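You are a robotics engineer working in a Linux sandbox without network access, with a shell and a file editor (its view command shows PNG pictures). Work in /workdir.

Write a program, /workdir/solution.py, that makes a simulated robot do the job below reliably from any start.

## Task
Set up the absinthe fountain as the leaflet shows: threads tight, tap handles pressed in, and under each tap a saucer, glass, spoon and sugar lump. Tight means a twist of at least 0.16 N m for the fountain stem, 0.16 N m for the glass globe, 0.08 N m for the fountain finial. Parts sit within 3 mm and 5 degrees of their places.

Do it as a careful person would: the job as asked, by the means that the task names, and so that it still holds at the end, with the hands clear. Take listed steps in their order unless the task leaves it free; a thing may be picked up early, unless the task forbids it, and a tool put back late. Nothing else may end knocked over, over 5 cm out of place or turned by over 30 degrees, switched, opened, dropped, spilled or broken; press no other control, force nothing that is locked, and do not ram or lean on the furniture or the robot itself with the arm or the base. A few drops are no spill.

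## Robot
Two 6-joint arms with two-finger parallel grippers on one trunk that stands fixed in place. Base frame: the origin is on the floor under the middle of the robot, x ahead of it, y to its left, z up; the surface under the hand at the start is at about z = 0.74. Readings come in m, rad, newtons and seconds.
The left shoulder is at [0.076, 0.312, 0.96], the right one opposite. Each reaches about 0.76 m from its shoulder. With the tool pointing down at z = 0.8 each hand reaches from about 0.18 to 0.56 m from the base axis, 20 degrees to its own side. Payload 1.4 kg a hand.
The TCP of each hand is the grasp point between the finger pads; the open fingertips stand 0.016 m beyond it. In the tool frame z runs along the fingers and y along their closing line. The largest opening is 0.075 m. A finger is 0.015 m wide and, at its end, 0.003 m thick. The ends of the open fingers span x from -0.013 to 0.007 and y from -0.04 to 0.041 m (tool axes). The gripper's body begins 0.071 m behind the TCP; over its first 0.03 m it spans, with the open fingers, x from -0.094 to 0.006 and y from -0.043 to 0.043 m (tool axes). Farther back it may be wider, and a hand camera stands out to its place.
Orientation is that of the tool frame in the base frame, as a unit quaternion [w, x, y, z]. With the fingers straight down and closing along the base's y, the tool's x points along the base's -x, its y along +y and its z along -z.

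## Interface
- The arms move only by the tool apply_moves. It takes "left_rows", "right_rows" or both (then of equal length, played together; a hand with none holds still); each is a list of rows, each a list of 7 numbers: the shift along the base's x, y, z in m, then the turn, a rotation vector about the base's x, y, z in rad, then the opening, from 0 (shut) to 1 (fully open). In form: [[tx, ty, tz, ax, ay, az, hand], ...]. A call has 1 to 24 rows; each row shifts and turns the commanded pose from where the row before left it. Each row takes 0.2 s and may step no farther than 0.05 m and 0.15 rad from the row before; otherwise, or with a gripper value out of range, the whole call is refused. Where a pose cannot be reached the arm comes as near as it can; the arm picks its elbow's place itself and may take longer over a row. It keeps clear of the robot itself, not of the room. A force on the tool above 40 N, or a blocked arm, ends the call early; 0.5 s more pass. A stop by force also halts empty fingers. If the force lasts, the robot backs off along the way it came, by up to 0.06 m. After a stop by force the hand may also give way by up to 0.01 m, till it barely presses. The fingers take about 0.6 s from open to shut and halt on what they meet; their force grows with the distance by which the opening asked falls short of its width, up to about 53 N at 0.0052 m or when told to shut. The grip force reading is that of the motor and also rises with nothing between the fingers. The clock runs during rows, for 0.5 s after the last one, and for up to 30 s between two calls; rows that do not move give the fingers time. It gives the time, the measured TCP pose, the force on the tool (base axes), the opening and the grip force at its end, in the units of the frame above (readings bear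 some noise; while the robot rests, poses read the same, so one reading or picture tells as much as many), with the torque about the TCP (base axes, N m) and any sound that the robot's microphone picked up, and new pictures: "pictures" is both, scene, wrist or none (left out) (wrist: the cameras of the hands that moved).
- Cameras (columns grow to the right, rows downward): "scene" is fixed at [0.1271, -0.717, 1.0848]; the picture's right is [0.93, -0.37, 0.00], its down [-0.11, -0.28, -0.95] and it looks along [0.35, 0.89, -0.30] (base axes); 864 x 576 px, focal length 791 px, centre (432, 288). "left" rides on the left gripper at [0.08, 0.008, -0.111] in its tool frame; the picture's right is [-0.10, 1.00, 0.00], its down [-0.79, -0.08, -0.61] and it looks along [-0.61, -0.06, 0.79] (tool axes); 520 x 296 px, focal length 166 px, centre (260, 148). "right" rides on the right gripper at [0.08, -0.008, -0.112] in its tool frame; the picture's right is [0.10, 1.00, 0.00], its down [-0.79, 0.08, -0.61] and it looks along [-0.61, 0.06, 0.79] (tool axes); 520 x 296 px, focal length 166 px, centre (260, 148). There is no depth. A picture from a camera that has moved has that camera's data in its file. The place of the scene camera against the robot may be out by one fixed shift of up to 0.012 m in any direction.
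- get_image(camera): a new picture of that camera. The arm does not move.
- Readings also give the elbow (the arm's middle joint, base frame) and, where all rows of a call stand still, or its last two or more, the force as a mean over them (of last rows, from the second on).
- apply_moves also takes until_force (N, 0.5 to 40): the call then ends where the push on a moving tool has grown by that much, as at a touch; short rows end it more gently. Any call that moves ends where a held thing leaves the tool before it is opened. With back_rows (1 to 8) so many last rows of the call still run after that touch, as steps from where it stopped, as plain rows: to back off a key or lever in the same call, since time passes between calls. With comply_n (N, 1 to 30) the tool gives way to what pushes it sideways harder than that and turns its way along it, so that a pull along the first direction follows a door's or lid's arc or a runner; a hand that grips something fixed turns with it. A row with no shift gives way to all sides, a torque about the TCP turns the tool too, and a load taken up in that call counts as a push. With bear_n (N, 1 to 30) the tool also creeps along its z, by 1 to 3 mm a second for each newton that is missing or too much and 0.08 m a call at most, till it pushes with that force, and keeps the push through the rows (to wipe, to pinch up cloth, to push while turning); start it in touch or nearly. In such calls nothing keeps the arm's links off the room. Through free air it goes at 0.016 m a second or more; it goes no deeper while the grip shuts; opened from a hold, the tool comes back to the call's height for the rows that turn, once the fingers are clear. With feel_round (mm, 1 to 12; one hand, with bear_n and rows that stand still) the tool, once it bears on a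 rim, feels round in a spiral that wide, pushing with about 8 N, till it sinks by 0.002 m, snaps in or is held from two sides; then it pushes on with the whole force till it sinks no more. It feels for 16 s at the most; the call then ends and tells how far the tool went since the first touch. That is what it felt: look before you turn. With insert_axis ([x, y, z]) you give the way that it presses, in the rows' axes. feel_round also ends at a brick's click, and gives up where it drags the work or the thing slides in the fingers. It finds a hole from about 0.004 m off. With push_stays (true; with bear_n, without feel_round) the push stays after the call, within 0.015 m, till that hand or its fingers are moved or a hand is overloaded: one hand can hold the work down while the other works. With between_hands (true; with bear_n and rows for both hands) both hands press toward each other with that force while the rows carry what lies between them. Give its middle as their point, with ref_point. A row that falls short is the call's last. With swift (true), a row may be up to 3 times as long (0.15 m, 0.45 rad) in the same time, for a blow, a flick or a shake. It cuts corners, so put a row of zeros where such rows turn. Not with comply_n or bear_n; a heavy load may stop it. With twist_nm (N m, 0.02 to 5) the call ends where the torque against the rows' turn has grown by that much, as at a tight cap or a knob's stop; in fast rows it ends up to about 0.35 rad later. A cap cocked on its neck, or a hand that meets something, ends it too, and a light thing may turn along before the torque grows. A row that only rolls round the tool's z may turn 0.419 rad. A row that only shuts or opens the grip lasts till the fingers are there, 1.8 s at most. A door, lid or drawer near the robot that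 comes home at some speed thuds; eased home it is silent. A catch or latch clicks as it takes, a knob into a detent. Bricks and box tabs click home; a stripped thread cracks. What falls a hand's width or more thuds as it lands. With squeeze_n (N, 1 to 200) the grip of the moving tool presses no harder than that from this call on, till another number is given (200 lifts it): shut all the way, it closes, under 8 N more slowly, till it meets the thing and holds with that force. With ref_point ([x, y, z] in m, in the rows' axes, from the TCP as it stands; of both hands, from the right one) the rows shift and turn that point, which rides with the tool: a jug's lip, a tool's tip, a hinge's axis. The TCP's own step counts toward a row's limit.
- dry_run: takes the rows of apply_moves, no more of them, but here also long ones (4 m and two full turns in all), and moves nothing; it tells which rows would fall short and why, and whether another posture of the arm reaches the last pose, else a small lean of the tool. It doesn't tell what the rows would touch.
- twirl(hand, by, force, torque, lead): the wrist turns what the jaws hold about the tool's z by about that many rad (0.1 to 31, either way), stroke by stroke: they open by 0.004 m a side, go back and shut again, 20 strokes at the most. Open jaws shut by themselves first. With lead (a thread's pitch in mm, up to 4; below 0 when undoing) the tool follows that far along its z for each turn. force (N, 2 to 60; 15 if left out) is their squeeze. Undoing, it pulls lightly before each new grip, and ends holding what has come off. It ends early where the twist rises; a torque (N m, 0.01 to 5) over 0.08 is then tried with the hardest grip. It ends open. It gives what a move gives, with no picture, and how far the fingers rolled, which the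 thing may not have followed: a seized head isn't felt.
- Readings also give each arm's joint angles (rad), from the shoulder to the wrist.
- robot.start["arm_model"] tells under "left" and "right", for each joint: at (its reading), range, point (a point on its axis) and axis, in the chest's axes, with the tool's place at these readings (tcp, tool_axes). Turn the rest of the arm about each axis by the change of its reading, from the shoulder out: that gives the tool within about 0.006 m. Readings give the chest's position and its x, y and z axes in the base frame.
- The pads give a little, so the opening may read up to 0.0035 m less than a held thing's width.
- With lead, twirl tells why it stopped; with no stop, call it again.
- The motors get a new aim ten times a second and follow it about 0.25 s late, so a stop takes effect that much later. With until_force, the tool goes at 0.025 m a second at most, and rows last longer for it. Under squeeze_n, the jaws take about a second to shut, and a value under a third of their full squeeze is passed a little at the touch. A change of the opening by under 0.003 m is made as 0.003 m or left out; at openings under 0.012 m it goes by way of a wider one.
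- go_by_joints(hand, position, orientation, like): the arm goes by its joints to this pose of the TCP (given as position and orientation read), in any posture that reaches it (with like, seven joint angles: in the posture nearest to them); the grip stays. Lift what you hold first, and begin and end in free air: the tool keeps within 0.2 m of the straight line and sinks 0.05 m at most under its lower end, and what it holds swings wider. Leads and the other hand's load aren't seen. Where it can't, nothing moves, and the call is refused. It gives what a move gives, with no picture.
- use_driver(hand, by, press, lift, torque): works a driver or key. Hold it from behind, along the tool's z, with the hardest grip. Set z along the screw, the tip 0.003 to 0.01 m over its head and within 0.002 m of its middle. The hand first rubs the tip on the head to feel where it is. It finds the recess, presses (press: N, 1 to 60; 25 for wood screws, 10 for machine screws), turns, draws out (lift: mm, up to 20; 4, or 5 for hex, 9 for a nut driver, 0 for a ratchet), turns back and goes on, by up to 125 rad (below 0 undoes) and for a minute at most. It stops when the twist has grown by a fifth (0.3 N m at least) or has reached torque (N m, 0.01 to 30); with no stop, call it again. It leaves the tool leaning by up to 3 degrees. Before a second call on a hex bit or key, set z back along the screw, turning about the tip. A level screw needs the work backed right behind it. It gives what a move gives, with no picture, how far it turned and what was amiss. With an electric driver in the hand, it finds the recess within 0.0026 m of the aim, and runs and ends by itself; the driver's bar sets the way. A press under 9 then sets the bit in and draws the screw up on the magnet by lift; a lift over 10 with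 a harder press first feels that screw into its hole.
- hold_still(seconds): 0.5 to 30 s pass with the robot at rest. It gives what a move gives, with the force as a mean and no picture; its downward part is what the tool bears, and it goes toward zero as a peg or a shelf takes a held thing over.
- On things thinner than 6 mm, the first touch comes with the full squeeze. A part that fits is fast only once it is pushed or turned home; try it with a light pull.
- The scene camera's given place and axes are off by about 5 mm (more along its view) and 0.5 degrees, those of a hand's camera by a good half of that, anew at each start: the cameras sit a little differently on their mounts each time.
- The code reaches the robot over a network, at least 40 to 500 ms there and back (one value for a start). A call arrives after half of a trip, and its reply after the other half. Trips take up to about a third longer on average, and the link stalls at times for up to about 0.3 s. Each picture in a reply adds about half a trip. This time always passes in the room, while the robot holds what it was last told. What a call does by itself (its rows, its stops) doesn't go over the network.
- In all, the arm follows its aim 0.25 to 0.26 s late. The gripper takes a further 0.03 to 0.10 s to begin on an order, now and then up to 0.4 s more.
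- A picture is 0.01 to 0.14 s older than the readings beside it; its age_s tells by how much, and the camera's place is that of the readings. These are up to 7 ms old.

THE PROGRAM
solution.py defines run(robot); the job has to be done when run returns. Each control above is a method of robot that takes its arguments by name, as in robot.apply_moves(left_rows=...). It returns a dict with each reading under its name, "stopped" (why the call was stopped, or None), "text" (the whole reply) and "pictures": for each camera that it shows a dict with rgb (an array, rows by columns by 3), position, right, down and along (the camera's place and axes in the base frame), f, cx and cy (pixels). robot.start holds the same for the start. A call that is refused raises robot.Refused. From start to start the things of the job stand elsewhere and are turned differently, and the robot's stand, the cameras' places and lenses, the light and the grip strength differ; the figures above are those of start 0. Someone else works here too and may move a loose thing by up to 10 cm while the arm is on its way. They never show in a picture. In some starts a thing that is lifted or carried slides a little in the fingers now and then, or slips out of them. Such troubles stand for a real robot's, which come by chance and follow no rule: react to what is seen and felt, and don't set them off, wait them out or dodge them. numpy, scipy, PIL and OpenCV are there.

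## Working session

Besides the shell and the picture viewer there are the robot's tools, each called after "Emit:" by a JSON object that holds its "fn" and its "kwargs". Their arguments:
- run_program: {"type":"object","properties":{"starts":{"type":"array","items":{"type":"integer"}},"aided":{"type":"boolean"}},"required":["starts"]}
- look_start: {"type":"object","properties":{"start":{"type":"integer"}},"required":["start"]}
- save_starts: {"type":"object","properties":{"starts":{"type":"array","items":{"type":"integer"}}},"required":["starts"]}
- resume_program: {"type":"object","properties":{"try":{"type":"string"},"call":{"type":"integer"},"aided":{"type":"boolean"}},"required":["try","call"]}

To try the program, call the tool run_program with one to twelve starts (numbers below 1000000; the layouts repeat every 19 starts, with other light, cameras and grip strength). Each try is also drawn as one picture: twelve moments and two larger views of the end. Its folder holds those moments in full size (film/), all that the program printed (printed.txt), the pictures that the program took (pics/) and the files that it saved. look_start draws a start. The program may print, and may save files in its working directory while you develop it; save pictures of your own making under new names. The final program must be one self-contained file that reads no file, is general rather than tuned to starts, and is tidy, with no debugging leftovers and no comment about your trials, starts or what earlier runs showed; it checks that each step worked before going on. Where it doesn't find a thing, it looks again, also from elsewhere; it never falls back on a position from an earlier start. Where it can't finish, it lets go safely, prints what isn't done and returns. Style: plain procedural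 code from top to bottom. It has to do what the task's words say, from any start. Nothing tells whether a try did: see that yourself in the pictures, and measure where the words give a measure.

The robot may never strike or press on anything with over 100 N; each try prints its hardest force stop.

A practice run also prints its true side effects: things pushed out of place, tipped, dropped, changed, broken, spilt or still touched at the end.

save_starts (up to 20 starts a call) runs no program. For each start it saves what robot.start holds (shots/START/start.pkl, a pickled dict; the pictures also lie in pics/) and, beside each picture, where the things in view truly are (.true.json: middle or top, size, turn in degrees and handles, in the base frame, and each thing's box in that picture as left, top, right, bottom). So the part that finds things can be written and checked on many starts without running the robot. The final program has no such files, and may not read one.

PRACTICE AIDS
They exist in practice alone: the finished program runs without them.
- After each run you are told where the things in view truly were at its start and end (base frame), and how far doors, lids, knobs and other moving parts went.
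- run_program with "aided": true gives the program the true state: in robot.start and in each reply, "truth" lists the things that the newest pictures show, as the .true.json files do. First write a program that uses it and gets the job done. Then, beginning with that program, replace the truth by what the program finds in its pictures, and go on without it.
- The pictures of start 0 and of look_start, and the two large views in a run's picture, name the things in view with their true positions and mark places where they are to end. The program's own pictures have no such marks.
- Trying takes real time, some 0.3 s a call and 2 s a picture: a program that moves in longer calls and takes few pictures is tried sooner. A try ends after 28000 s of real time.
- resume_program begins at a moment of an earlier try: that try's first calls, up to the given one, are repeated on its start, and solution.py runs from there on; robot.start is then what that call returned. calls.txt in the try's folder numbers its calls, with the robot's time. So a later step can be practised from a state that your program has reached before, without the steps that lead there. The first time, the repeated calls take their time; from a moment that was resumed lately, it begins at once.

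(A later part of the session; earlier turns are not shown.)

```bash
cd /workdir; cat src/plan.py src/survey.py src/seats.py
```

```text
FINGER_LAYERS = [(14.5, -9, 3), (10.5, -12, 4), (6, -16, 5), (0.5, -21, 6.5), (-6, -27, 8.5), (-14, -35, 11),
                 (-24, -44, 14), (-36, -58, 18), (-50, -90, 24), (-62, -94, 24)]
FINGER_BALLS = np.array([(x, thick / 2, z, thick / 2) for z, back, thick in FINGER_LAYERS
                         for x in np.linspace(6 - thick / 2, back + thick / 2, 5 if z > -45 else 7)]) / 1000
PALM_BALLS = np.array([(x, y, -82, 17) for x in (-9, -32, -56, -79) for y in (-32, -11, 11, 32)]
                      + [(-44, 0, z, 35) for z in (-110, -135, -160)] + [(-82, 0, -105, 19)]
                      + [(x, 0, -120, 10) for x in (-4, 10, 24, 38, 52, 66)]) / 1000
ARM_BALLS = [(1, [(0, 0, z, 0.045) for z in (0.08, 0.14, 0.2)] + [(0, 0, UPPER, 0.058)]),
             (2, [(x, 0, FORE_Z, 0.043) for x in (0.05, 0.1, 0.15, 0.2)] + [(FORE_X, 0, FORE_Z, 0.047)]),
             (3, [(0.035, 0, 0.02, 0.044), (WRIST, 0, 0.058, 0.047), (WRIST, 0, 0.005, 0.046)])]
ARM_COUNT = sum(len(balls) for _, balls in ARM_BALLS)
HAND_RADII = np.r_[FINGER_BALLS[:, 3], FINGER_BALLS[:, 3], PALM_BALLS[:, 3], 0.023]
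RADII = np.r_[[ball[3] for _, balls in ARM_BALLS for ball in balls], HAND_RADII]
JOINT_REACH = np.array([0.55, 0.6, 0.45, 0.28, 0.2, 0.13])


def hand_balls(hand, opening):
    """The middles of balls that fill the gripper and its camera, in the tool frame."""
    finger = FINGER_BALLS[:, :3] + np.multiply.outer(opening, EY / 2)[..., None, :]
    body = np.r_[PALM_BALLS[:, :3], [(0.088, 0.008 * SIDE[hand], -0.121)]]
    return np.concatenate([finger, finger * (1, -1, 1), np.broadcast_to(body, finger.shape[:-2] + body.shape)], -2)


def arm_balls(hand, q, opening):
    frames = links(hand, q)
    return np.concatenate([carry(frames[k], np.array(b)[:, :3]) for k, b in ARM_BALLS] + [carry(frames[5], hand_balls(hand, opening))], -2)


def other(hand):
    return HANDS[hand == "left"]


def world_pose(thing):
    return thing.pose if thing.hand is None else tool(thing.hand) @ thing.in_hand


def room_for(points, radii, skip=(), cap=0.03):
    """Least distance from each row of balls to the things in the room."""
    flat, sizes = points.reshape(-1, 3), np.broadcast_to(radii, points.shape[:-1]).ravel()
    least = np.full(len(flat), cap)
    low, high = flat.T - sizes - cap, flat.T + sizes + cap
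    lowest, highest = low.min(1), high.max(1)
    for name, thing in S.things.items():
        if name in skip or thing.absent:
            continue
        place = world_pose(thing) if S.held.get(thing.hand) is thing else thing.pose
        corners = carry(place, thing.shape.corners)
        a, b = corners.min(0), corners.max(0)
        if (a < highest).all() and (b > lowest).all():
            near = np.nonzero((low[2] < b[2]) & (high[1] > a[1]) & (low[1] < b[1]) & (high[0] > a[0]) & (low[0] < b[0]) & (high[2] > a[2]))[0]
            local = (flat[near] - place[:3, 3]) @ place[:3, :3]
            least[near] = np.minimum(least[near], pieces_distance(thing.shape.pieces, local) - sizes[near])
    return least.reshape(points.shape[:-1]).min(-1)


def room_between(points, radii, others):
    """Least distance from each row of balls to the balls of the other arm."""
    flat = points.reshape(-1, 3)
    least = np.full(len(flat), np.inf)
    near = np.nonzero(((flat > others.min(0) - 0.15) & (flat < others.max(0) + 0.15)).all(1))[0]
    for some in np.array_split(near, len(near) // 8000 + 1):
        square = (flat[some] ** 2).sum(1) + (others ** 2).sum(1)[:, None] - 2 * others @ flat[some].T
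        least[some] = (np.sqrt(np.maximum(square, 0)) - RADII[:, None]).min(0)
    return (least.reshape(points.shape[:-1]) - radii).min(-1)


def clearance(hand, q, opening=None, skip=(), load="skin", partner=True):
    """Room left round an arm and what it holds, for each row of true joint angles."""
    q, held = np.atleast_2d(q), S.held[hand]
    points = arm_balls(hand, q, max(S.gap[hand], gap(hand)) if opening is None else opening)
    skip = tuple(skip) + ((held.name,) if held else ())
    x, y, z = np.moveaxis(points[:, ARM_COUNT:], -1, 0)
    body = np.minimum(np.hypot(x - 0.06, y - 0.3 * SIDE[hand]) - 0.05, x - np.where(z < 0.87, 0.14, 0.09))
    result = np.minimum(room_for(points, RADII, skip), (body - HAND_RADII).min(1))
    cargo = carry(fk(hand, q) @ held.in_hand, getattr(held.shape, load)) if held and load else None
    if cargo is not None:
        result = np.minimum(result, np.minimum(room_for(cargo, 0.0, skip), cargo[..., 0].min(1) - 0.14))
    if partner:
        others = arm_balls(other(hand), joints(other(hand)), gap(other(hand)))
        result = np.minimum(result, room_between(points, RADII, others))
        if cargo is not None:
            result = np.minimum(result, room_between(cargo[:, ::2], 0.002, others))
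    return result


def within_limits(q):
    return np.minimum(q - Q_LOW, Q_HIGH - q).min(-1) - 0.03


def laden_room(hand, q, form, places):
    """The room that is left when a load makes the arm sag: an arm too far off its command counts as blocked."""
    told = told_joints(hand, q, weight_torque(hand, q, form, places))
    return np.minimum(within_limits(told), 12 * (MAX_LAG - norm(fk(hand, told)[..., :3, 3] - fk(hand, q)[..., :3, 3], axis=-1)))


def solve(hand, T):
    """True joint angles for true tool poses, with the room that the limits leave (below 0: out of reach)."""
    q, inside = ik(hand, T)
    stretch = np.where(inside < np.minimum(q - Q_LOW, Q_HIGH - q).min(-1), inside, 1.0)
    room = np.minimum(within_limits(q - S.offset[hand]), np.minimum(stretch, q[..., 2] - 0.36))
    held = S.held[hand]
    return q, np.minimum(room, laden_room(hand, q, held.shape, T @ held.in_hand)) if held else room


def between(a, b, step=0.012):
    return np.linspace(a, b, int(np.abs(b - a) @ JOINT_REACH / step) + 2)


def detours(hand, nodes, start, goal, count=40):
    """Joint angles to try on a way round: some near the nodes of a search, some with the arm drawn in or up."""
    T = fk(hand, nodes[np.int32(len(nodes) * np.sqrt(rng.uniform(size=count)))])
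    reach, sway, lift, back = rng.choice([0.0, 0.4, 1.0, 2.0], (4, count, 1))
    shifts = (0.012 + 0.025 * reach) * rng.normal(size=(count, 3)) + 0.035 * lift * EZ - 0.035 * back * T[:, :3, 2]
    near = pose(rot(0.13 * sway * rng.normal(size=(count, 3))) @ T[:, :3, :3], T[:, :3, 3] + shifts)
    q = start + np.clip(rng.uniform(-0.3, 1.3, (count, 1)), 0, 1) * (goal - start)
    q[:, 1:5] += rng.uniform(0.6, 1.1, (count, 1)) * (rng.uniform((-0.6, 0.7, 0.2, 1.1), (-0.1, 1.9, 1.4, 2.0), (count, 4)) - q[:, 1:5])
    q, room = solve(hand, np.concatenate([near, fk(hand, q + 0.15 * sway * rng.normal(size=q.shape))]))
    return rng.permutation(q[room > 0])


def route(hand, goal, margin, skip, care):
    """A path of joint angles from where the arm is to the goal that keeps clear of everything known, or None.

    Two trees of clear moves are grown from its ends till they meet. Near an end that is tight, and with less care, less than the margin will do.
    """
    ends = np.array([joints(hand), goal])
    tips, tight = fk(hand, ends)[:, :3, 3], np.minimum(clearance(hand, ends, skip=skip, load="sparse") - 0.002, margin * care)

    def clear(q):
        away = norm(fk(hand, q)[:, None, :3, 3] - tips, axis=-1) + 0.05 * np.abs(q[:, None] - ends).max(-1)
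        return clearance(hand, q, skip=skip, load="sparse") >= np.minimum((tight + 0.13 * care * away).min(1), margin * (1 + care) / 2)

    def farthest(pairs, step):
        lines = [between(a, b, step) for a, b in pairs]
        fine = np.split(clear(np.concatenate(lines)), np.cumsum([len(line) for line in lines])[:-1])
        return [line[max(np.argmin(np.r_[good, False]) - 1, 0)] for line, good in zip(lines, fine)]

    def free(a, b):
        return all((farthest([(a, b)], step)[0] == b).all() for step in (0.08, 0.012))

    def grow(tree, targets):
        nearest = [min(tree, key=lambda path: np.abs(path[-1] - q) @ JOINT_REACH) for q in targets]
        paths = [path + [q] for path, q in zip(nearest, farthest([(path[-1], q) for path, q in zip(nearest, targets)], 0.013 + margin * care / 2))]
        tree += [path for path in paths if np.abs(path[-1] - path[-2]) @ JOINT_REACH > 0.02]
        return paths

    if free(*ends):
        return ends[1:]
    trees = [[[end]] for end in ends]
    for turn in range(int(12 / care)):
        targets = detours(hand, np.array([path[-1] for path in trees[turn % 2]]), *ends)[:24]
        targets = targets[clear(targets)][:6] if len(targets) else targets
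        grown = grow(trees[turn % 2], targets) if len(targets) else []
        met = [a + b[-2::-1] for a, b in zip(grown, grown and grow(trees[1 - turn % 2], [a[-1] for a in grown])) if (a[-1] == b[-1]).all()]
        for path in sorted(met, key=lambda path: (np.abs(np.diff(path, axis=0)) @ JOINT_REACH).sum()):
            path = path[::-1] if turn % 2 else path
            for k in range(len(path) - 2, 0, -1):
                if free(path[k - 1], path[k + 1]):
                    del path[k]
            if clearance(hand, np.concatenate([between(a, b, 0.006) for a, b in zip(path, path[1:])]), skip=skip).min() > min(tight.min() - 0.002, 0.003):
                return np.array(path[1:])
    return None


def plan_route(hand, goal, margin, skip=()):
    paths = (route(hand, goal, margin, skip, care) for care in (1, 0.5, 0.25, 0.15))
    return next((path for path in paths if path is not None), None)


def go(hand, path, speed=1.0):
    find_aim(hand)
    S.sag[hand] = np.zeros(6)
    stopped = follow(hand, path, speed)
    if stopped and norm(tool(hand)[:3, 3] - fk(hand, path[-1])[:3, 3]) > 0.02:
        raise Trouble(f"the {hand} arm was held up: {stopped}")


def travel(hand, goal, speed=1.0, margin=0.02, skip=()):
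    """Moves by a clear route to true joint angles."""
    find_aim(hand)
    path = plan_route(hand, goal, margin, skip)
    if path is None:
        raise Trouble(f"no clear way for the {hand} arm")
    go(hand, path, speed)


def shifted(T, shifts):
    return pose(T[:3, :3], T[:3, 3] + shifts)


def way_out(hand, T, opening, loaded=False, skip=()):
    """The best short straight way by which the tool gets clear from a tight place, or what it holds gets to where it can rise.

    It gives the shifts along that way and a cost, or None.
    """
    back = -T[:3, 2]
    ways = [unit(back + k * up()) * length for k in (0, 0.5, 1.5, 50) for length in (0.03, 0.055)]
    ways += [unit(back + k * T[:3, 0]) * 0.04 for k in (-0.7, 0.7)]
    if loaded:
        ways = ways[2:8] + [length * (axis_turn(2, a) @ unit((1, 0, rise))) for a in np.arange(18) * np.pi / 9
                            for rise, length in ((0.08, 0.07), (0.15, 0.13), (0.4, 0.1), (1, 0.06))]
    shifts = np.array(ways)[:, None] * np.array([0.06, 0.15, 0.3, 0.45, 0.6, 0.8, 1])[:, None] + loaded * 0.002 * up()
    first = clearance(hand, solve(hand, T)[0], opening, skip, partner=False)[0]
    q, reach = solve(hand, shifted(T, shifts))
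    for some in np.split(np.arange(len(ways)), [6] if loaded else []):
        some = some[reach[some].min(1) > 0]
        some = some[clearance(hand, q[some, -1], opening, skip, partner=False) > 0.006] if len(some) else some
        if len(some) and loaded:
            cargo = carry(shifted(T, shifts[some, -1:] + np.outer((0.02, 0.04, 0.07), up())) @ S.held[hand].in_hand, S.held[hand].shape.skin[::2])
            some = some[room_for(cargo, 0.0, (*skip, S.held[hand].name)).min(1) > 0.004]
        if len(some):
            room = clearance(hand, q[some].reshape(-1, 6), opening, skip, partner=False).reshape(len(some), -1)
            cost = 60 * (0.02 - np.minimum(room[:, -1], 0.02)) + 100 * (0.008 - np.minimum(room, 0.008)).mean(1) + 3 * norm(shifts[some, -1], axis=1)
            cost[room.min(1) < min(first - 0.001, 0.002)] = np.inf
            if cost.min() < (1.0 if loaded and some[0] < 6 else np.inf):
                return Bag(shifts=shifts[some[cost.argmin()]], cost=cost.min())
    return None


def add_thing(name, form, place):
    S.things[name] = Bag(name=name, kind=name.rstrip(" 12"), shape=form, pose=place, hand=None, in_hand=None, grip=None, since=0.0,
                         parent=None, seat=None, lost=False, absent=False, done=False, snapped=False, misses=0, off=np.zeros(3))
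    return S.things[name]


def hand_mask(view):
    """Where the hand hides the room in its own camera's picture."""
    mask = np.zeros(view.rgb.shape[:2], np.uint8)
    pixels, depth = project(view, carry(view.tool, hand_balls(view.hand, view.gap)[:-7]))
    for (u, v), d, r in zip(pixels, depth, HAND_RADII):
        cv2.circle(mask, (int(u), int(v)), int((r + 0.002) / d * view.f * 1.1), 1, -1)
    return mask
TABLE_Z = 0.74
SURVEY = {
    "left": [(0.32, 0.40, 0.93, 10, 100, 10), (0.34, 0.50, 0.95, -50, 90, -40), (0.42, 0.61, 0.95, -30, 50, -30),
             (0.40, 0.68, 0.94, 30, 70, 20), (0.45, 0.58, 0.94, 40, 60, -20), (0.32, 0.58, 1.15, 10, 50, 60),
             (0.38, 0.56, 0.93, -10, 40, -10), (0.30, 0.49, 0.93, -10, 55, -70), (0.45, 0.30, 0.93, 30, 45, -40),
             (0.45, 0.33, 0.93, -60, 90, 50), (0.45, 0.11, 0.93, -60, 45, 20), (0.35, 0.11, 0.93, 0, 65, -10),
             (0.35, 0.19, 1.15, 0, 50, 50), (0.36, 0.15, 0.93, 40, 35, 70), (0.42, 0.10, 0.93, -60, 90, -50)],
    "right": [(0.34, -0.35, 0.95, 90, 85, 60), (0.40, -0.38, 0.93, 60, 40, 20), (0.45, -0.28, 0.93, 70, 95, -50),
              (0.41, -0.01, 1.15, 50, 55, -100), (0.39, 0.11, 0.93, 60, 75, -70), (0.43, 0.15, 1.05, 20, 35, -50),
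              (0.38, 0.10, 0.93, 60, 40, -100), (0.40, -0.02, 0.93, 40, 70, 20), (0.29, 0.01, 0.95, -40, 90, -30),
              (0.37, 0.11, 0.93, 50, 75, 50), (0.36, -0.03, 0.95, 10, 45, 70), (0.40, -0.20, 0.93, 50, 40, 60),
              (0.46, -0.10, 0.93, 0, 62, 0), (0.46, -0.26, 0.93, 0, 62, 0), (0.33, -0.22, 0.93, 0, 85, 0)]}


def rest_joints(hand):
    return solve(hand, pose(aim(rad(35) * SIDE[hand], rad(75)), (0.27, 0.47 * SIDE[hand], 1.03)))[0]


def park(hand):
    if np.abs(joints(hand) - rest_joints(hand)).max() > 0.1:
        travel(hand, rest_joints(hand))


def begin(robot):
    S.robot, S.now, S.things, S.fields, S.adrift = robot, robot.start, {}, {}, set()
    for hand in HANDS:
        S.offset[hand], S.flex[hand], S.mount[hand] = np.zeros(6), USUAL_FLEX.copy(), nominal_mount(hand)
        S.held[hand], S.sag[hand], S.gap[hand], S.aim[hand] = None, np.zeros(6), gap(hand), fk(hand, read_joints(hand))
    add_thing("table", shape(block((150, -1500, 0), (1500, 1500, 1000 * TABLE_Z), GREY)), np.eye(4))
    add_thing("unknown", shape(block((200, -1500, 700), (1500, 1500, 885), GREY), block((560, -1500, 700), (1500, 1500, 1020), GREY)), np.eye(4))


def survey():
    """Looks over the table from many sides and calibrates both arms from those pictures."""
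    views = []
    park("right")
    for hand in HANDS:
        for k, (x, y, z, *angles) in enumerate(SURVEY[hand]):
            S.gap[hand] = MAX_GAP * (k % 2)
            travel(hand, solve(hand, pose(aim(*rad(angles)), (x, y, z)))[0], 1.05, 0.012)
            send(hand, [aimed(hand)] * 2)
            views.append(snap(hand))
            describe(views[-1])
        park(hand)
    calibrate(views, match_views(views))
    return views
def fitting(mouth, stop=0, slack=((0, 0),), thread=0.0, start=0.0, bear=1.0, push=0.0, feels=True, turn=0.06):
    """How a part meets its seat, in mm over it: where it first engages and how far it goes down freely.

    Slack lists tilts (rad) and further heights at which it may be let go. Thread is the twist (N m) that it needs, start the turn (rad)
    after which it stands by itself, and bear the push (N) that keeps the work still while it is turned. Push is the force (N) that presses
    it home, a part that feels has to find a hole or a pin, and turn is how askew (rad) it may sit.
    """
    return Bag(mouth=mouth / 1000, stop=stop / 1000, slack=[(tilt, lift / 1000) for tilt, lift in slack], thread=thread, start=start,
               bear=bear, push=push, feels=feels, turn=turn)


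FITTINGS = {
    "stem": fitting(13, 5, thread=0.16, start=1.0),
    "bar": fitting(30, turn=0.04),
    "washer": fitting(11.6, slack=((0, 1), (0, 3), (0, 5))),
    "globe": fitting(8.6, 4, thread=0.16, start=1.0),
    "handle": fitting(13.7, 4, push=23),
    "guard": fitting(119.5, slack=((0, 5), (0, 8), (0, 11))),
    "finial": fitting(8.6, 4.5, thread=0.08, bear=19),
    "crowned lid": fitting(7.6),
    "saucer": fitting(5, slack=((0, 0), (0, 2)), feels=False),
    "glass": fitting(14, feels=False),
    "spoon": fitting(0, feels=False),
    "sugar": fitting(0, slack=((0, 0), (0.2, 1), (-0.2, 1)), feels=False),
}


def family(thing):
    """A thing and all that it is mounted on."""
    return [thing] + family(thing.parent) if thing else []


def seat_site(thing, parent, seat):
    how = FITTINGS[thing.kind]
    skip = tuple(t.name for t in family(parent) + [t for t in S.things.values() if t.parent is parent and t.kind in ("washer", "guard")])
    return site(thing.shape, shifted(parent.pose @ seat, how.stop * up()), how.mouth - how.stop + 0.012, skip, how.start, how.slack, how.push)
```

```bash
cd /workdir; cat src/grip.py src/look.py
```

```text
def across(low, high, width, cost=0.0):
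    """A hold across a round part's axis, between two heights."""
    return (0, 0, low), (0, 0, high), EY, width, cost


HOLDS = {
    "stem": [across(34, 46, 18.2, 0.3), across(80, 100, 30.4), across(105, 150, 22, 0.5), across(155, 183, 17), across(204, 206, 28.8)],
    "bar": [((0, 0, 10), (0, 0, 12), (np.sin(a), np.cos(a), 0), 35.6, 0.0) for a in rad([-35, -20, 0, 20, 35])]
           + [((28, 0, 9.2), (45, 0, 9.2), (0, np.cos(a), np.sin(a)), 9.8, 1.5) for a in rad([-30, 0, 30])],
    "washer": [across(1.5, 1.5, 31.8)],
    "globe": [across(1, 4, 50), across(133, 138, 65.6)],
    "handle": [((0, y, 20), (0, y, 28), EX, 21.6, 0.0) for y in (-2, 2)] + [((0, 0, 26), (0, 0, 29), EY, 5.4, 0.0), across(3, 7, 9, 2.0)],
    "guard": [across(106, 110, 13.4), across(106, 110, 13.4), across(60, 90, 5.8, 0.3)],
    "lid": [across(33, 34, 4.4)],
    "crowned lid": [across(44, 47, 21.6)],
    "finial": [across(16, 19, 21.6)],
    "saucer": [((0, 46, 14.5), (0, 48, 15.9), (0, -0.575, 0.818), 3.0, 0.0)],
    "glass": [across(84, 105, 62), across(84, 105, 62), across(116, 121, 67, 2.0)],
    "spoon": [((-62, 0, 1), (-50, 0, 1), EY, 10.2, 0.0), ((-22, 0, 1), (-14, 0, 1), EY, 42, 0.5)],
    "sugar": [((0, 0, 9), (0, 0, 12), EY, 15.6, 0.0)],
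}
SPARES = {"saucer": (3.3, 4), "guard": (4, 6), "lid": (4, 6), "sugar": (4, 6)}
PAD = np.array([(x, 0, z) for z in (16, 13, 10, 7, 4, 0, -4, -9, -15, -22, -29) for x in np.linspace(6, -9 - 0.7 * (16 - z), 7)]) / 1000
CORNER_BALLS = [0, 4, 47, 53, 54, 58, 101, 107, -1]


def grips_of(thing, count=3600):
    """Many ways to hold a kind of thing: tool poses in its frame, with widths, openings and costs."""
    kind = thing.kind
    if kind not in S.grips:
        choice = rng.integers(len(HOLDS[kind]), size=count)
        low, high, closing, width, cost = (np.array(column, float)[choice] for column in zip(*HOLDS[kind]))
        contact, closing = (low + rng.uniform(size=(count, 1)) * (high - low)) / 1000, unit(closing) * rng.choice([-1, 1], (count, 1))
        R = tool_frame(np.cross(closing, rng.normal(size=(count, 3))), closing)
        depth = rng.choice([0.0145, 0.013, 0.012, 0.01, 0.008, 0.005, 0.001, -0.003], count)
        aside = np.where(rng.uniform(size=count) < 0.35, rng.uniform(0.0, 0.003, count), 0.25 * depth - 0.005)
        frames = pose(R, contact - R[..., 0] * aside[:, None] - R[..., 2] * depth[:, None])
        width, spare = width / 1000, rng.choice(SPARES.get(kind, (3.5, 5, 7, 7, 11)), count) / 1000

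        def room(points):
            return pieces_distance(thing.shape.pieces, carry(frames, points).reshape(-1, 3)).reshape(count, -1)

        bite = room(np.concatenate([PAD + np.outer(side * width / 2, EY)[:, None] for side in (-1, 1)], 1)).min(1)
        width, opening = width - 2 * bite, np.minimum(width - 2 * bite + 2 * spare, MAX_GAP)
        free = (room(hand_balls("left", opening)) - HAND_RADII).min(1)
        kept = (np.abs(bite) < (0.003 if kind in ("stem", "glass") else 0.0012)) & (free > (0.001 if kind in SPARES else 0.003))
        cost = cost + 4 * ramp(depth, 0.007, 0.016) ** 3 + 0.3 * ramp(depth, 0.002, -0.004) + 0.8 * ramp(free, 0.009, 0.003) + (0.5 + 300 * aside) * (aside > 0)
        S.grips[kind] = Bag(frames=frames[kept], contact=contact[kept], width=width[kept], opening=opening[kept], cost=cost[kept])
    return S.grips[kind]


def grip_number(grips, k):
    return Bag(frame=grips.frames[k], contact=grips.contact[k], width=grips.width[k], opening=grips.opening[k])


def like_places(form, place, count=24):
    """The places at which a thing looks the same as at this one."""
    count = form.folds or count
    return place @ pose(axis_turn(2, np.arange(count) * 2 * np.pi / count))


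def site(form, place, entry=None, skip=(), turn=0.0, slack=((0, 0),), push=0.0, count=24):
    """Where a thing is or is to go.

    It comes straight down from the height of the entry, may touch the things in skip and has then to be turned clockwise or pushed.
    Slack lists the tilts and heights at which it may be let go.
    """
    choices = [(shifted(like, lift * up()) @ turn_about(form.centre, tilt * EX), lift, 6 * abs(tilt) + 100 * lift)
               for (tilt, lift), like in product(slack, like_places(form, place, count))]
    places, lifts, costs = map(np.array, zip(*choices))
    checks = [pose(p=np.outer((entry or 0.02) - lifts, up()))]
    checks += [np.broadcast_to(turn_about(place[:3, 3], -turn * up()), places.shape)] * (turn > 0)
    return Bag(origin=place[:3, 3], places=places, costs=costs, checks=checks, entry=entry, skip=skip, turn=turn, push=push)


def strain(form, places, contact, closing):
    """The cost of the turning load that a thing's weight puts on a grip."""
    moment = 9.81 * form.mass * np.cross(form.weight_at - contact, places[..., 2, :3])
    return 5 * np.abs((moment * closing).sum(-1)) + 2 * norm(moment, axis=-1)


def posture_cost(q, reach):
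    return 1.5 * ramp(reach, 0.25, 0) ** 2 + 0.15 * (q[..., 4] - np.pi / 2) ** 2 + 0.08 * q[..., 5] ** 2


def over_table(hand, T, openings):
    return (carry(inv(S.table) @ T, hand_balls(hand, openings)[:, CORNER_BALLS])[..., 2] - HAND_RADII[CORNER_BALLS]).min(1)


def hold_table(hand, thing, where, grips, allowed=None, most=1200):
    """The cost of holding a thing at each of a site's places with each of the grips."""
    allowed = np.arange(len(grips.cost)) if allowed is None else allowed
    costs = np.full((len(where.places), len(grips.cost)), np.inf)
    T = where.places[:, None] @ grips.frames[allowed]
    q, reach = solve(hand, T)
    p, g = np.nonzero(reach > 0)
    T, q, reach, g = T[p, g], q[p, g], reach[p, g], allowed[g]
    for check in where.checks:
        reach = np.minimum(reach, solve(hand, check[p] @ T)[1])
    cost = where.costs[p] + grips.cost[g] / 2 + strain(thing.shape, where.places[p], grips.contact[g], grips.frames[g, :3, 1])
    for failed in S.failures:
        cost = cost + 2 * ramp(norm((T - failed)[:, :3] * (1, 1, 1, 5), axis=(1, 2)), 0.7, 0.2)
    if where.push:
        torque = where.push * jacobian(hand, q, where.origin)[:, 5]
        reach, cost = np.minimum(reach, within_limits(told_joints(hand, q, torque))), cost + 0.6 * norm(torque[:, 3:], axis=1)
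    kept = np.nonzero((over_table(hand, T, grips.opening[g]) > 0) & (reach > 0))[0]
    kept = kept[np.argsort((cost + posture_cost(q, reach))[kept] + rng.exponential(1.0, len(kept)))[:3 * most]]
    for some in np.split(kept, range(most // 2, len(kept), most // 2)):
        if len(some) and np.isfinite(costs).sum() < most / 4:
            spare = np.minimum(reach[some], laden_room(hand, q[some], thing.shape, where.places[p[some]]))
            room = clearance(hand, q[some], grips.opening[g[some]], (thing.name,), load=None, partner=False)
            if thing.shape.size < 0.06:
                room = np.minimum(room, clearance(hand, q[some], grips.width[g[some]], (thing.name,), load=None, partner=False))
            total = cost[some] + posture_cost(q[some], spare) + 2 * ramp(room, 0.008, 0) ** 3
            costs[p[some], g[some]] = np.where((room > 0) & (spare > 0), total, np.inf)
    return costs


def hold_costs(hand, thing, where, allowed=None, most=1200):
    """For each grip of a thing, the least cost of holding it so at a site, and at which of the site's places."""
    costs = hold_table(hand, thing, where, grips_of(thing), allowed, most)
    return costs.min(0), where.places[costs.argmin(0)]


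def passage(hand, thing, place, grip, where):
    """How the empty hand gets to a thing at a place, and how the thing gets away from there; or None."""
    T, kept = place @ grip.frame, (thing.pose, thing.in_hand, S.held[hand])
    thing.pose, S.held[hand] = place, None
    empty = way_out(hand, T, grip.opening)
    thing.in_hand, S.held[hand] = inv(grip.frame), thing
    loaded = None
    if empty and where.entry is None:
        loaded = way_out(hand, T, grip.width, True, where.skip)
    elif empty:
        rise = where.entry - (place[:3, 3] - where.origin) @ up()
        shifts = np.outer(np.linspace(0, rise, int(rise / 0.008) + 2)[1:], up())
        turned = [turn_about(place[:3, 3], -share * where.turn * up()) @ shifted(T, shifts[0]) for share in (0.3, 0.6, 1)]
        q, reach = solve(hand, np.concatenate([shifted(T, shifts), turned]))
        room = min(clearance(hand, q, grip.width, load=None, partner=False).min(),
                   clearance(hand, q, grip.width, where.skip, partner=False).min())
        loaded = Bag(shifts=shifts, cost=posture_cost(q, reach).max() / 2 + 2 * ramp(room, 0.005, 0) ** 2) if reach.min() > 0 and room > 0.0005 else None
    thing.pose, thing.in_hand, S.held[hand] = kept
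    return Bag(place=place, in_hand=inv(grip.frame), origin=where.origin, empty=empty.shifts, loaded=loaded.shifts, cost=empty.cost + loaded.cost) if loaded else None


def best_move(hand, thing, here, source, there, target, tries=14):
    """The best grip that works at two sites, given the hold costs of both."""
    grips, total, best = grips_of(thing), source[0] + target[0], None
    for _ in range(tries):
        k = total.argmin()
        if total[k] >= (best.cost - 1.2 if best else np.inf):
            break
        grip = grip_number(grips, k)
        start = passage(hand, thing, source[1][k], grip, here)
        end = start and passage(hand, thing, target[1][k], grip, there)
        if end and (not best or total[k] + start.cost + end.cost < best.cost):
            best = Bag(hand=hand, grip=grip, start=start, end=end, site=there, cost=total[k] + start.cost + end.cost)
        total = total + 0.5 * (norm(source[1][:, :3] @ grips.frames - source[1][k, :3] @ grip.frame, axis=(1, 2)) < 0.25)
        total[k] = np.inf
    return best


def free_spots(thing, count=5000):
    """Places on the table, or in a recess of the plinth, where a thing could be put down."""
    form, plinth = thing.shape, S.things["plinth"]
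    rests = np.array([pose(p=-carry(rest, form.links[:, 0])[:, 2].min() * EZ) @ rest for rest in form.rests[:2 if thing.hand or thing.pose[2, 2] < 0.9 else form.usual]])
    x, y = (rng.uniform(-1, 1, (count, 2)) * TABLE_HALF).T
    places = on_table(x, y, rng.uniform(-np.pi, np.pi, count), rests[rng.integers(len(rests), size=count)])
    points = carry(places, form.skin[::len(form.skin) // 50 + 1])
    local = carry(inv(S.table), points)
    inside = ((np.abs(local[..., :2]) < TABLE_HALF - 0.025).all(-1) | (local[..., 2] > 0.012)).all(1) & (local[..., 0].max(1) < TABLE_HALF[0] - 0.04)
    places = places[inside][room_for(points[inside], 0.0, (thing.name, "room")) > 0.015]
    recesses = [plinth.pose @ at(x, 0, 15) for x in (-118, 118) if thing.kind in ("globe", "stem", "glass", "guard", "crowned lid")]
    return np.array([r for r in recesses if room_for(carry(r, form.skin), 0.0, (thing.name, "room", "plinth")) > 0.015] + list(places[:1000]))


def spot_site(thing, spot):
    return site(thing.shape, spot, 0.03, ("room", "plinth"), slack=[(0, 0), (0, 0.003), (0, 0.007)][:3 if thing.hand else 1])


def likely_grips(costs, count=60):
    return np.argsort(costs + rng.exponential(0.5, len(costs)))[:min(count, np.isfinite(costs).sum())]


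def promise(thing, spots, holds, draws=50):
    """A quick guess at the cost of holding a thing at each of many spots with a grip that also works at another site."""
    grips, result = grips_of(thing), np.full(len(spots), np.inf)
    spins = like_places(thing.shape, np.eye(4))
    for hand, (costs, _) in holds.items():
        if np.isfinite(costs).any():
            g = rng.choice(likely_grips(costs), (len(spots), draws))
            T = spots[:, None] @ spins[rng.integers(len(spins), size=g.shape)] @ grips.frames[g]
            q, reach = solve(hand, T)
            s, d = np.nonzero(reach > 0.05)
            cost = costs[g[s, d]] + posture_cost(q[s, d], reach[s, d]) + grips.cost[g[s, d]] / 2
            np.minimum.at(result, s, np.where(over_table(hand, T[s, d], grips.opening[g[s, d]]) > 0, cost, np.inf))
    return result


def link(thing, there, holds):
    """The hand that holds a thing best both at a site and at the one of the hold costs, with that cost and its hold costs there."""
    held = {hand: hold_costs(hand, thing, there, likely_grips(costs), 40) for hand, (costs, _) in holds.items()}
    hand = min(held, key=lambda hand: (held[hand][0] + holds[hand][0]).min())
    return Bag(hand=hand, held=held[hand], cost=(held[hand][0] + holds[hand][0]).min())


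def plan_move(thing, goal, depth=1):
    """The next move that brings a thing to its goal: straight there, or to a free spot from which it gets on better."""
    engaged = norm(thing.pose[:3, 3] - goal.origin) < 0.015
    here = site(thing.shape, thing.pose, goal.entry if engaged else None, goal.skip if engaged else (), count=36)
    targets = {hand: hold_costs(hand, thing, goal) for hand in HANDS}
    moves = [best_move(hand, thing, here, hold_costs(hand, thing, here, np.nonzero(np.isfinite(target[0]))[0]), goal, target)
             for hand, target in targets.items()]
    best = min(filter(None, moves), key=lambda move: move.cost, default=None)
    limit = best.cost if best else np.inf
    if limit < 7:
        return best
    sources, spots = {hand: hold_costs(hand, thing, here) for hand in HANDS}, free_spots(thing)
    ahead, stops = promise(thing, spots, targets), []
    guesses = promise(thing, spots, sources) + ahead
    for k in np.argsort(guesses + rng.exponential(0.7, len(spots)))[:min(np.isfinite(guesses).sum(), 60)]:
        there = spot_site(thing, spots[k])
        first = link(thing, there, sources)
        last = link(thing, there, targets) if first.cost < np.inf else first
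        stops += [(first.cost + last.cost, there, first, last)] * bool(last.cost < np.inf)
        if len(stops) == 16:
            break
    for cost, there, first, last in sorted(stops, key=lambda stop: stop[0]):
        move = max(first.cost, last.cost) + 2.5 < limit and best_move(first.hand, thing, here, sources[first.hand], there, first.held, 6)
        onward = move and best_move(last.hand, thing, there, last.held, goal, targets[last.hand], 6)
        total = np.hypot(move.cost, onward.cost) + 2 if onward else np.inf
        if total < limit:
            best, limit = move, total
    if best is None and depth and any(np.isfinite(costs).any() for costs, _ in sources.values()):
        for k in np.argsort(ahead + 2 * (spots[:, 2, 2] < 0.9) + 4 * norm(spots[:, :3, 3] - thing.pose[:3, 3], axis=1) + rng.exponential(0.5, len(spots)))[:4]:
            best = best or plan_move(thing, spot_site(thing, spots[k]), 0)
    return best


def landing(thing, where):
    """How a held thing gets to a site with the grip as it is, or None."""
    grip = thing.grip
    grip.frame = inv(thing.in_hand)
    single = Bag(frames=grip.frame[None], contact=grip.contact[None], width=np.array([grip.width]), opening=np.array([grip.opening]), cost=np.zeros(1))
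    costs, best = hold_table(thing.hand, thing, where, single)[:, 0], None
    for k in np.argsort(costs)[:8]:
        way = costs[k] < (best.cost - 0.3 if best else np.inf) and passage(thing.hand, thing, where.places[k], grip, where)
        if way and (not best or way.cost + costs[k] < best.cost):
            best, way.cost = way, way.cost + costs[k]
    return best


def turning_grip(thing, push):
    """The hand, the grip and the start of the best long clockwise stroke round a standing thing."""
    grips, step, best = grips_of(thing), rad(10), None
    some = np.nonzero((grips.width > 0.02) & (grips.opening > grips.width + 0.007))[0]
    some = some[np.argsort(grips.cost[some] + rng.exponential(0.5, len(some)))[:90]]
    places = thing.pose @ pose(axis_turn(2, -step * np.arange(36)))
    for hand in HANDS:
        q, reach = solve(hand, places[:, None] @ grips.frames[some])
        torque = push * jacobian(hand, q, thing.pose[:3, 3])[..., 5, :]
        good = (np.minimum(reach, 0.05 + within_limits(told_joints(hand, q, torque))) > 0.08) & (np.abs(q - np.roll(q, 1, 0)).max(-1) < 0.45)
        if good.any():
            openings = np.broadcast_to(grips.opening[some], good.shape)[good]
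            good[good] = clearance(hand, q[good], openings, (thing.name,), partner=False) > 0.003
        runs = np.cumprod([np.roll(good, -k, 0) for k in range(18)], 0)
        effort = (runs * [np.roll(posture_cost(q, reach) + 0.6 * norm(torque[..., 3:], axis=-1), -k, 0) for k in range(18)]).max(0)
        costs = 60 / (runs.sum(0) + 0.1) + grips.cost[some] + effort
        for start, k in zip(*np.unravel_index(np.argsort(costs, None)[:12], costs.shape)):
            grip, count = grip_number(grips, some[k]), runs[:, start, k].sum()
            way = count > 3 and costs[start, k] < (best.cost if best else np.inf) and way_out(hand, places[start] @ grip.frame, grip.opening)
            if way and (not best or costs[start, k] + way.cost < best.cost):
                best = Bag(hand=hand, grip=grip, place=places[start], empty=way.shifts, angles=step * np.arange(count), cost=costs[start, k] + way.cost)
    if best is None:
        raise Trouble(f"no hand can turn the {thing.name}")
    return best
LEAST_SUPPORT = {"glass": 0.155, "globe": 0.155, "guard": 0.18, "saucer": 0.2, "spoon": 0.18}


def look(hand):
    send(hand, [aimed(hand)])
    return snap(hand)


def viewpoint(hand, point, rise, shun=(), skip=(), near=0.12, facing=(), count=6000):
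    """Joint angles at which a hand's camera has a clear, near view of a point, or None.

    It looks down by about the angle of rise and across the shunned directions, and keeps off the other arm at the joint angles it faces.
    """
    bearing = np.arctan2(point[1] - 0.3 * SIDE[hand], point[0] - 0.06)
    R = aim(bearing + rng.uniform(-1.5, 1.5, count), rng.uniform(-0.4, 1.9, count), rng.normal(size=count) * 0.6)
    ray = unit(np.c_[rng.uniform(-0.9, 0.9, count), rng.uniform(-0.6, -0.17, count), np.ones(count)]) * near * 4 ** rng.uniform(size=(count, 1))
    T = pose(R, point - (R @ carry(S.mount[hand], ray)[..., None])[..., 0])
    q, reach = solve(hand, T)
    eyes = carry(T, S.mount[hand][:3, 3])
    ways = unit(eyes - point)
    cost = np.log(norm(ray, axis=1)) + np.abs(np.arcsin(ways[:, 2]) - rise) + 0.6 * norm(ray[:, :2] / ray[:, 2:] + (0, 0.33), axis=1) + 0.3 * posture_cost(q, reach)
    cost += sum(1.2 * np.maximum(ways @ unit(way), 0) ** 2 for way in shun)
    others = [arm_balls(other(hand), angles, gap(other(hand))) for angles in [joints(other(hand)), *facing]]
    skip = (*skip, *[thing.name for thing in S.held.values() if thing])
    order = np.nonzero(reach > 0.02)[0]
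    for some in np.array_split(order[np.argsort(cost[order])], len(order) // 160 + 1):
        if len(some):
            line = point + (eyes[some, None] - point) * np.linspace(0.12, 0.9, 20)[:, None]
            sight = np.minimum(room_for(line, 0.0, skip), room_between(line, 0.0, others[0]))
            cost[some] += ramp(sight, 0.018, 0.004)
            some = some[sight > 0.004]
        if len(some):
            balls = arm_balls(hand, q[some], gap(hand))
            some = some[(clearance(hand, q[some]) > 0.025) & (np.min([room_between(balls, RADII, arm) for arm in others], 0) > 0.04)]
        if len(some):
            return q[some[cost[some].argmin()]]
    return None


def resting(thing, shift=0.003):
    """The guess that a thing rests where it was last seen."""
    tilt, turn = (0.004, 0.03) if thing.parent or thing.kind == "plinth" else (0.01 if thing.pose[:3, 2] @ up() > 0.99 else 0.03, 0.1)
    return guess(thing.shape, thing.pose, doubt(thing.pose, shift, 0.0012, tilt, turn, up()), [thing.name])


def holding(thing, start=None):
    """The guess that a thing is still in the hand, though it may have turned about the closing line and slid down between the pads."""
    start = thing.in_hand if start is None else start
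    A, down = np.kron(np.eye(2), start[:3, :3].T), np.r_[0, 0, 0, up() @ tool(thing.hand)[:3, :3] * (1, 0, 1)]
    A[3:, :3] = np.cross(thing.grip.contact, start[:3, :3]).T
    spread = np.diag(np.square([0.015, 0.03, 0.015, 0.0012, 0.0008, 0.0012])) + 0.002 ** 2 * np.outer(down, down)
    return guess(thing.shape, start, A @ spread @ A.T, [thing.name], thing.hand)


def borne_out(thing, result):
    """Whether the newest pictures that show enough of a fitted thing agree with it."""
    shown = result.counts >= 15
    newest = shown & (result.times > result.times[shown].max(initial=0) - 2)
    return not shown.any() or min(result.support, 1.4 * result.each[newest].max()) > LEAST_SUPPORT.get(thing.kind, 0.22)


def difference(form, a, b):
    """How far apart (m) and how turned (rad) two places of a shape are, leaving out what its symmetry hides."""
    off = inv(a) @ b
    spin, span = np.arctan2(off[1, 0] - off[0, 1], off[0, 0] + off[1, 1]), 2 * np.pi / max(form.folds, 1)
    tilt = np.arccos(np.clip(off[2, 2], -1, 1))
    return norm(carry(off, form.centre) - form.centre), np.hypot(tilt, ((spin + span / 2) % span - span / 2) * (form.folds > 0))


def shift_thing(thing, place):
    """Sets a thing's place, and takes along what is mounted on it."""
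    for child in [t for t in S.things.values() if t.parent is thing]:
        shift_thing(child, place @ inv(thing.pose) @ child.pose)
    thing.pose = place


def check_place(thing, views, shift=0.003):
    """Fits a resting thing anew; a finial on its lid is found by the lid."""
    thing = thing.parent if thing.kind == "finial" and thing.parent else thing
    result = fit([resting(thing, shift)], views, (shift + 0.001, shift, 0.002, 0.001, 0.0005, 0.0003))
    note("place", thing, result, views)  # dev
    if borne_out(thing, result):
        shift_thing(thing, result.place)
    elif not (thing.parent and GLASS in thing.shape.paints):
        lose(family(thing)[-1], "is not where it was")


def hold_scan(thing, views):
    """Likely ways for a thing to sit in the fingers after it has turned and slid, each with how far-fetched it is."""
    contact, down = carry(thing.in_hand, thing.grip.contact), -unit(up() @ tool(thing.hand)[:3, :3] * (1, 0, 1))
    turns = np.linspace(-1.3, 1.3, 2 * int(np.clip(thing.shape.size / 0.0025, 12, 24)) + 1)
    side = np.linspace(-1, 1, 41) * min(0.04, thing.shape.size)
    slides = np.stack(np.meshgrid(side, 0, side, indexing="ij"), -1)[:, 0]
    starts = [turn_about(contact, turn * EY) @ thing.in_hand for turn in turns]
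    sums = np.array([sum(edge_scores(view, thing.shape, view.tools[thing.hand] @ start, slides @ view.tools[thing.hand][:3, :3].T, 70)
                         for view in views) for start in starts])
    odd = 0.03 * np.abs(turns)[:, None, None] + 0.3 * norm(slides, axis=-1) + 1.5 * norm(slides - np.maximum(slides @ down, 0)[..., None] * down, axis=-1)
    scores = sums[:, 0] / (sums[:, 1] + 3000) - 0.6 * odd
    peaks = np.argwhere(scores == ndimage.maximum_filter(scores, 5))
    return [(shifted(starts[k], slides[i, j]), odd[k, i, j]) for k, i, j in peaks[np.argsort(-scores[tuple(peaks.T)])[:6]]]


def check_hold(thing, views):
    """Finds how a thing sits in the hand."""
    grip, contact = thing.grip, carry(thing.in_hand, thing.grip.contact)
    result = fit([holding(thing)], views, (0.005, 0.003, 0.002, 0.001, 0.0005, 0.0003), 0.002)
    note("hold", thing, result, views)  # dev
    loosened = abs(gap(thing.hand) - grip.width) > 0.0006
    if loosened or result.support < 0.33:
        tries = [(fit([holding(thing, start)], views, (0.003, 0.002, 0.001, 0.0005, 0.0003), 0.002), odd) for start, odd in hold_scan(thing, views)]
        merit, best = max(((t.support * min(1, t.counts.sum() / 40) - odd, t) for t, odd in tries), key=lambda pair: pair[0])
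        if merit > (1.05 if loosened else 1.25) * result.support + 0.01:
            note("hold again", thing, best, views)  # dev
            result = best
    thing.in_hand, grip.contact, grip.width = result.place, carry(inv(result.place), contact), gap(thing.hand)
    grip.opening = min(max(grip.opening, grip.width + 0.007), MAX_GAP)


def glance(point, count, height=None, skip=()):
    """New pictures of a point from several sides; the hands keep clear of whatever may stand round it up to a height."""
    views, ways = [], []
    hands = sorted(HANDS, key=lambda hand: (bool(S.held[hand]), abs(point[1] - 0.3 * SIDE[hand])))
    for rise in np.resize([0.8, 1.2, 0.6] if height else [0.4, 0.8], count):
        add_thing("unknown", KEEP_OFF, pose(S.table[:3, :3], point + (height or 0) * up())).absent = not height
        goals = ((hand, viewpoint(hand, point, rise, ways, ["unknown", *skip], 0.18 if height else 0.14)) for hand in hands)
        hand, goal = next(((hand, goal) for hand, goal in goals if goal is not None), (None, None))
        del S.things["unknown"]
        path = hand and plan_route(hand, goal, 0.028)
        if path is not None:
            go(hand, path)
            views.append(look(hand))
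            ways.append(views[-1].pose[:3, 3] - point)
    return views


def find_bar(bar):
    """Finds how the tap bar is turned on the stem."""
    views = glance(middle(bar), 3, skip=[t.name for t in S.things.values() if family(t)[-1] is family(bar)[-1]])
    places = bar.pose @ pose(axis_turn(2, rad(np.arange(-90, 90, 2))))
    sums = np.array([sum(edge_scores(view, bar.shape, place, np.zeros((1, 3)), 100)[:, 0] for view in views) + np.zeros(2) for place in places])
    S.fields.clear()
    shift_thing(bar, places[(sums[:, 0] / (sums[:, 1] + 3000)).argmax()])
    check_place(bar, views, 0.002)


def relocate(thing):
    """Looks for a lost thing round its last place, and then farther and farther off."""
    spot, views = carry(inv(S.table), middle(thing))[:2], []
    members = [t.name for t in S.things.values() if family(t)[-1] is thing]
    for hand in HANDS:
        if not S.held[hand]:
            park(hand)
    for reach in (0.12, 0.25, 1.3)[min(thing.misses // 2, 2):]:
        low, high = np.clip([spot - reach, spot + reach], -TABLE_HALF - 0.02, TABLE_HALF + 0.02)
        xs, ys = (np.linspace(a, b, 2 * int(np.ceil((b - a) / 0.26)) + 1)[1::2] for a, b in zip(low, high))
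        for y, x in product(ys, xs):
            views += glance(carry(S.table, np.array([x, y, 0.02])), 4 if reach < 0.2 else 2, min(2 * thing.shape.size, 0.15) - 0.02, members)
        for thorough in (False, True)[:1 + (reach < 0.2)]:
            result = search(thing.kind, views, low, high, members, thorough)
            S.fields.clear()
            result and note("found %.2f" % result.score, thing, result, best_views(views, carry(result.start, thing.shape.centre), 8))  # dev
            if result and result.score > 1.3 * LEAST_SUPPORT.get(thing.kind, 0.22):
                shift_thing(thing, min(like_places(thing.shape, result.place), key=lambda place: norm(place - thing.pose)))
                thing.lost, thing.absent, thing.misses = False, False, thing.misses + 1
                if "bar" in members[1:]:
                    find_bar(S.things["bar"])
                return
    thing.lost, thing.absent = False, True
```

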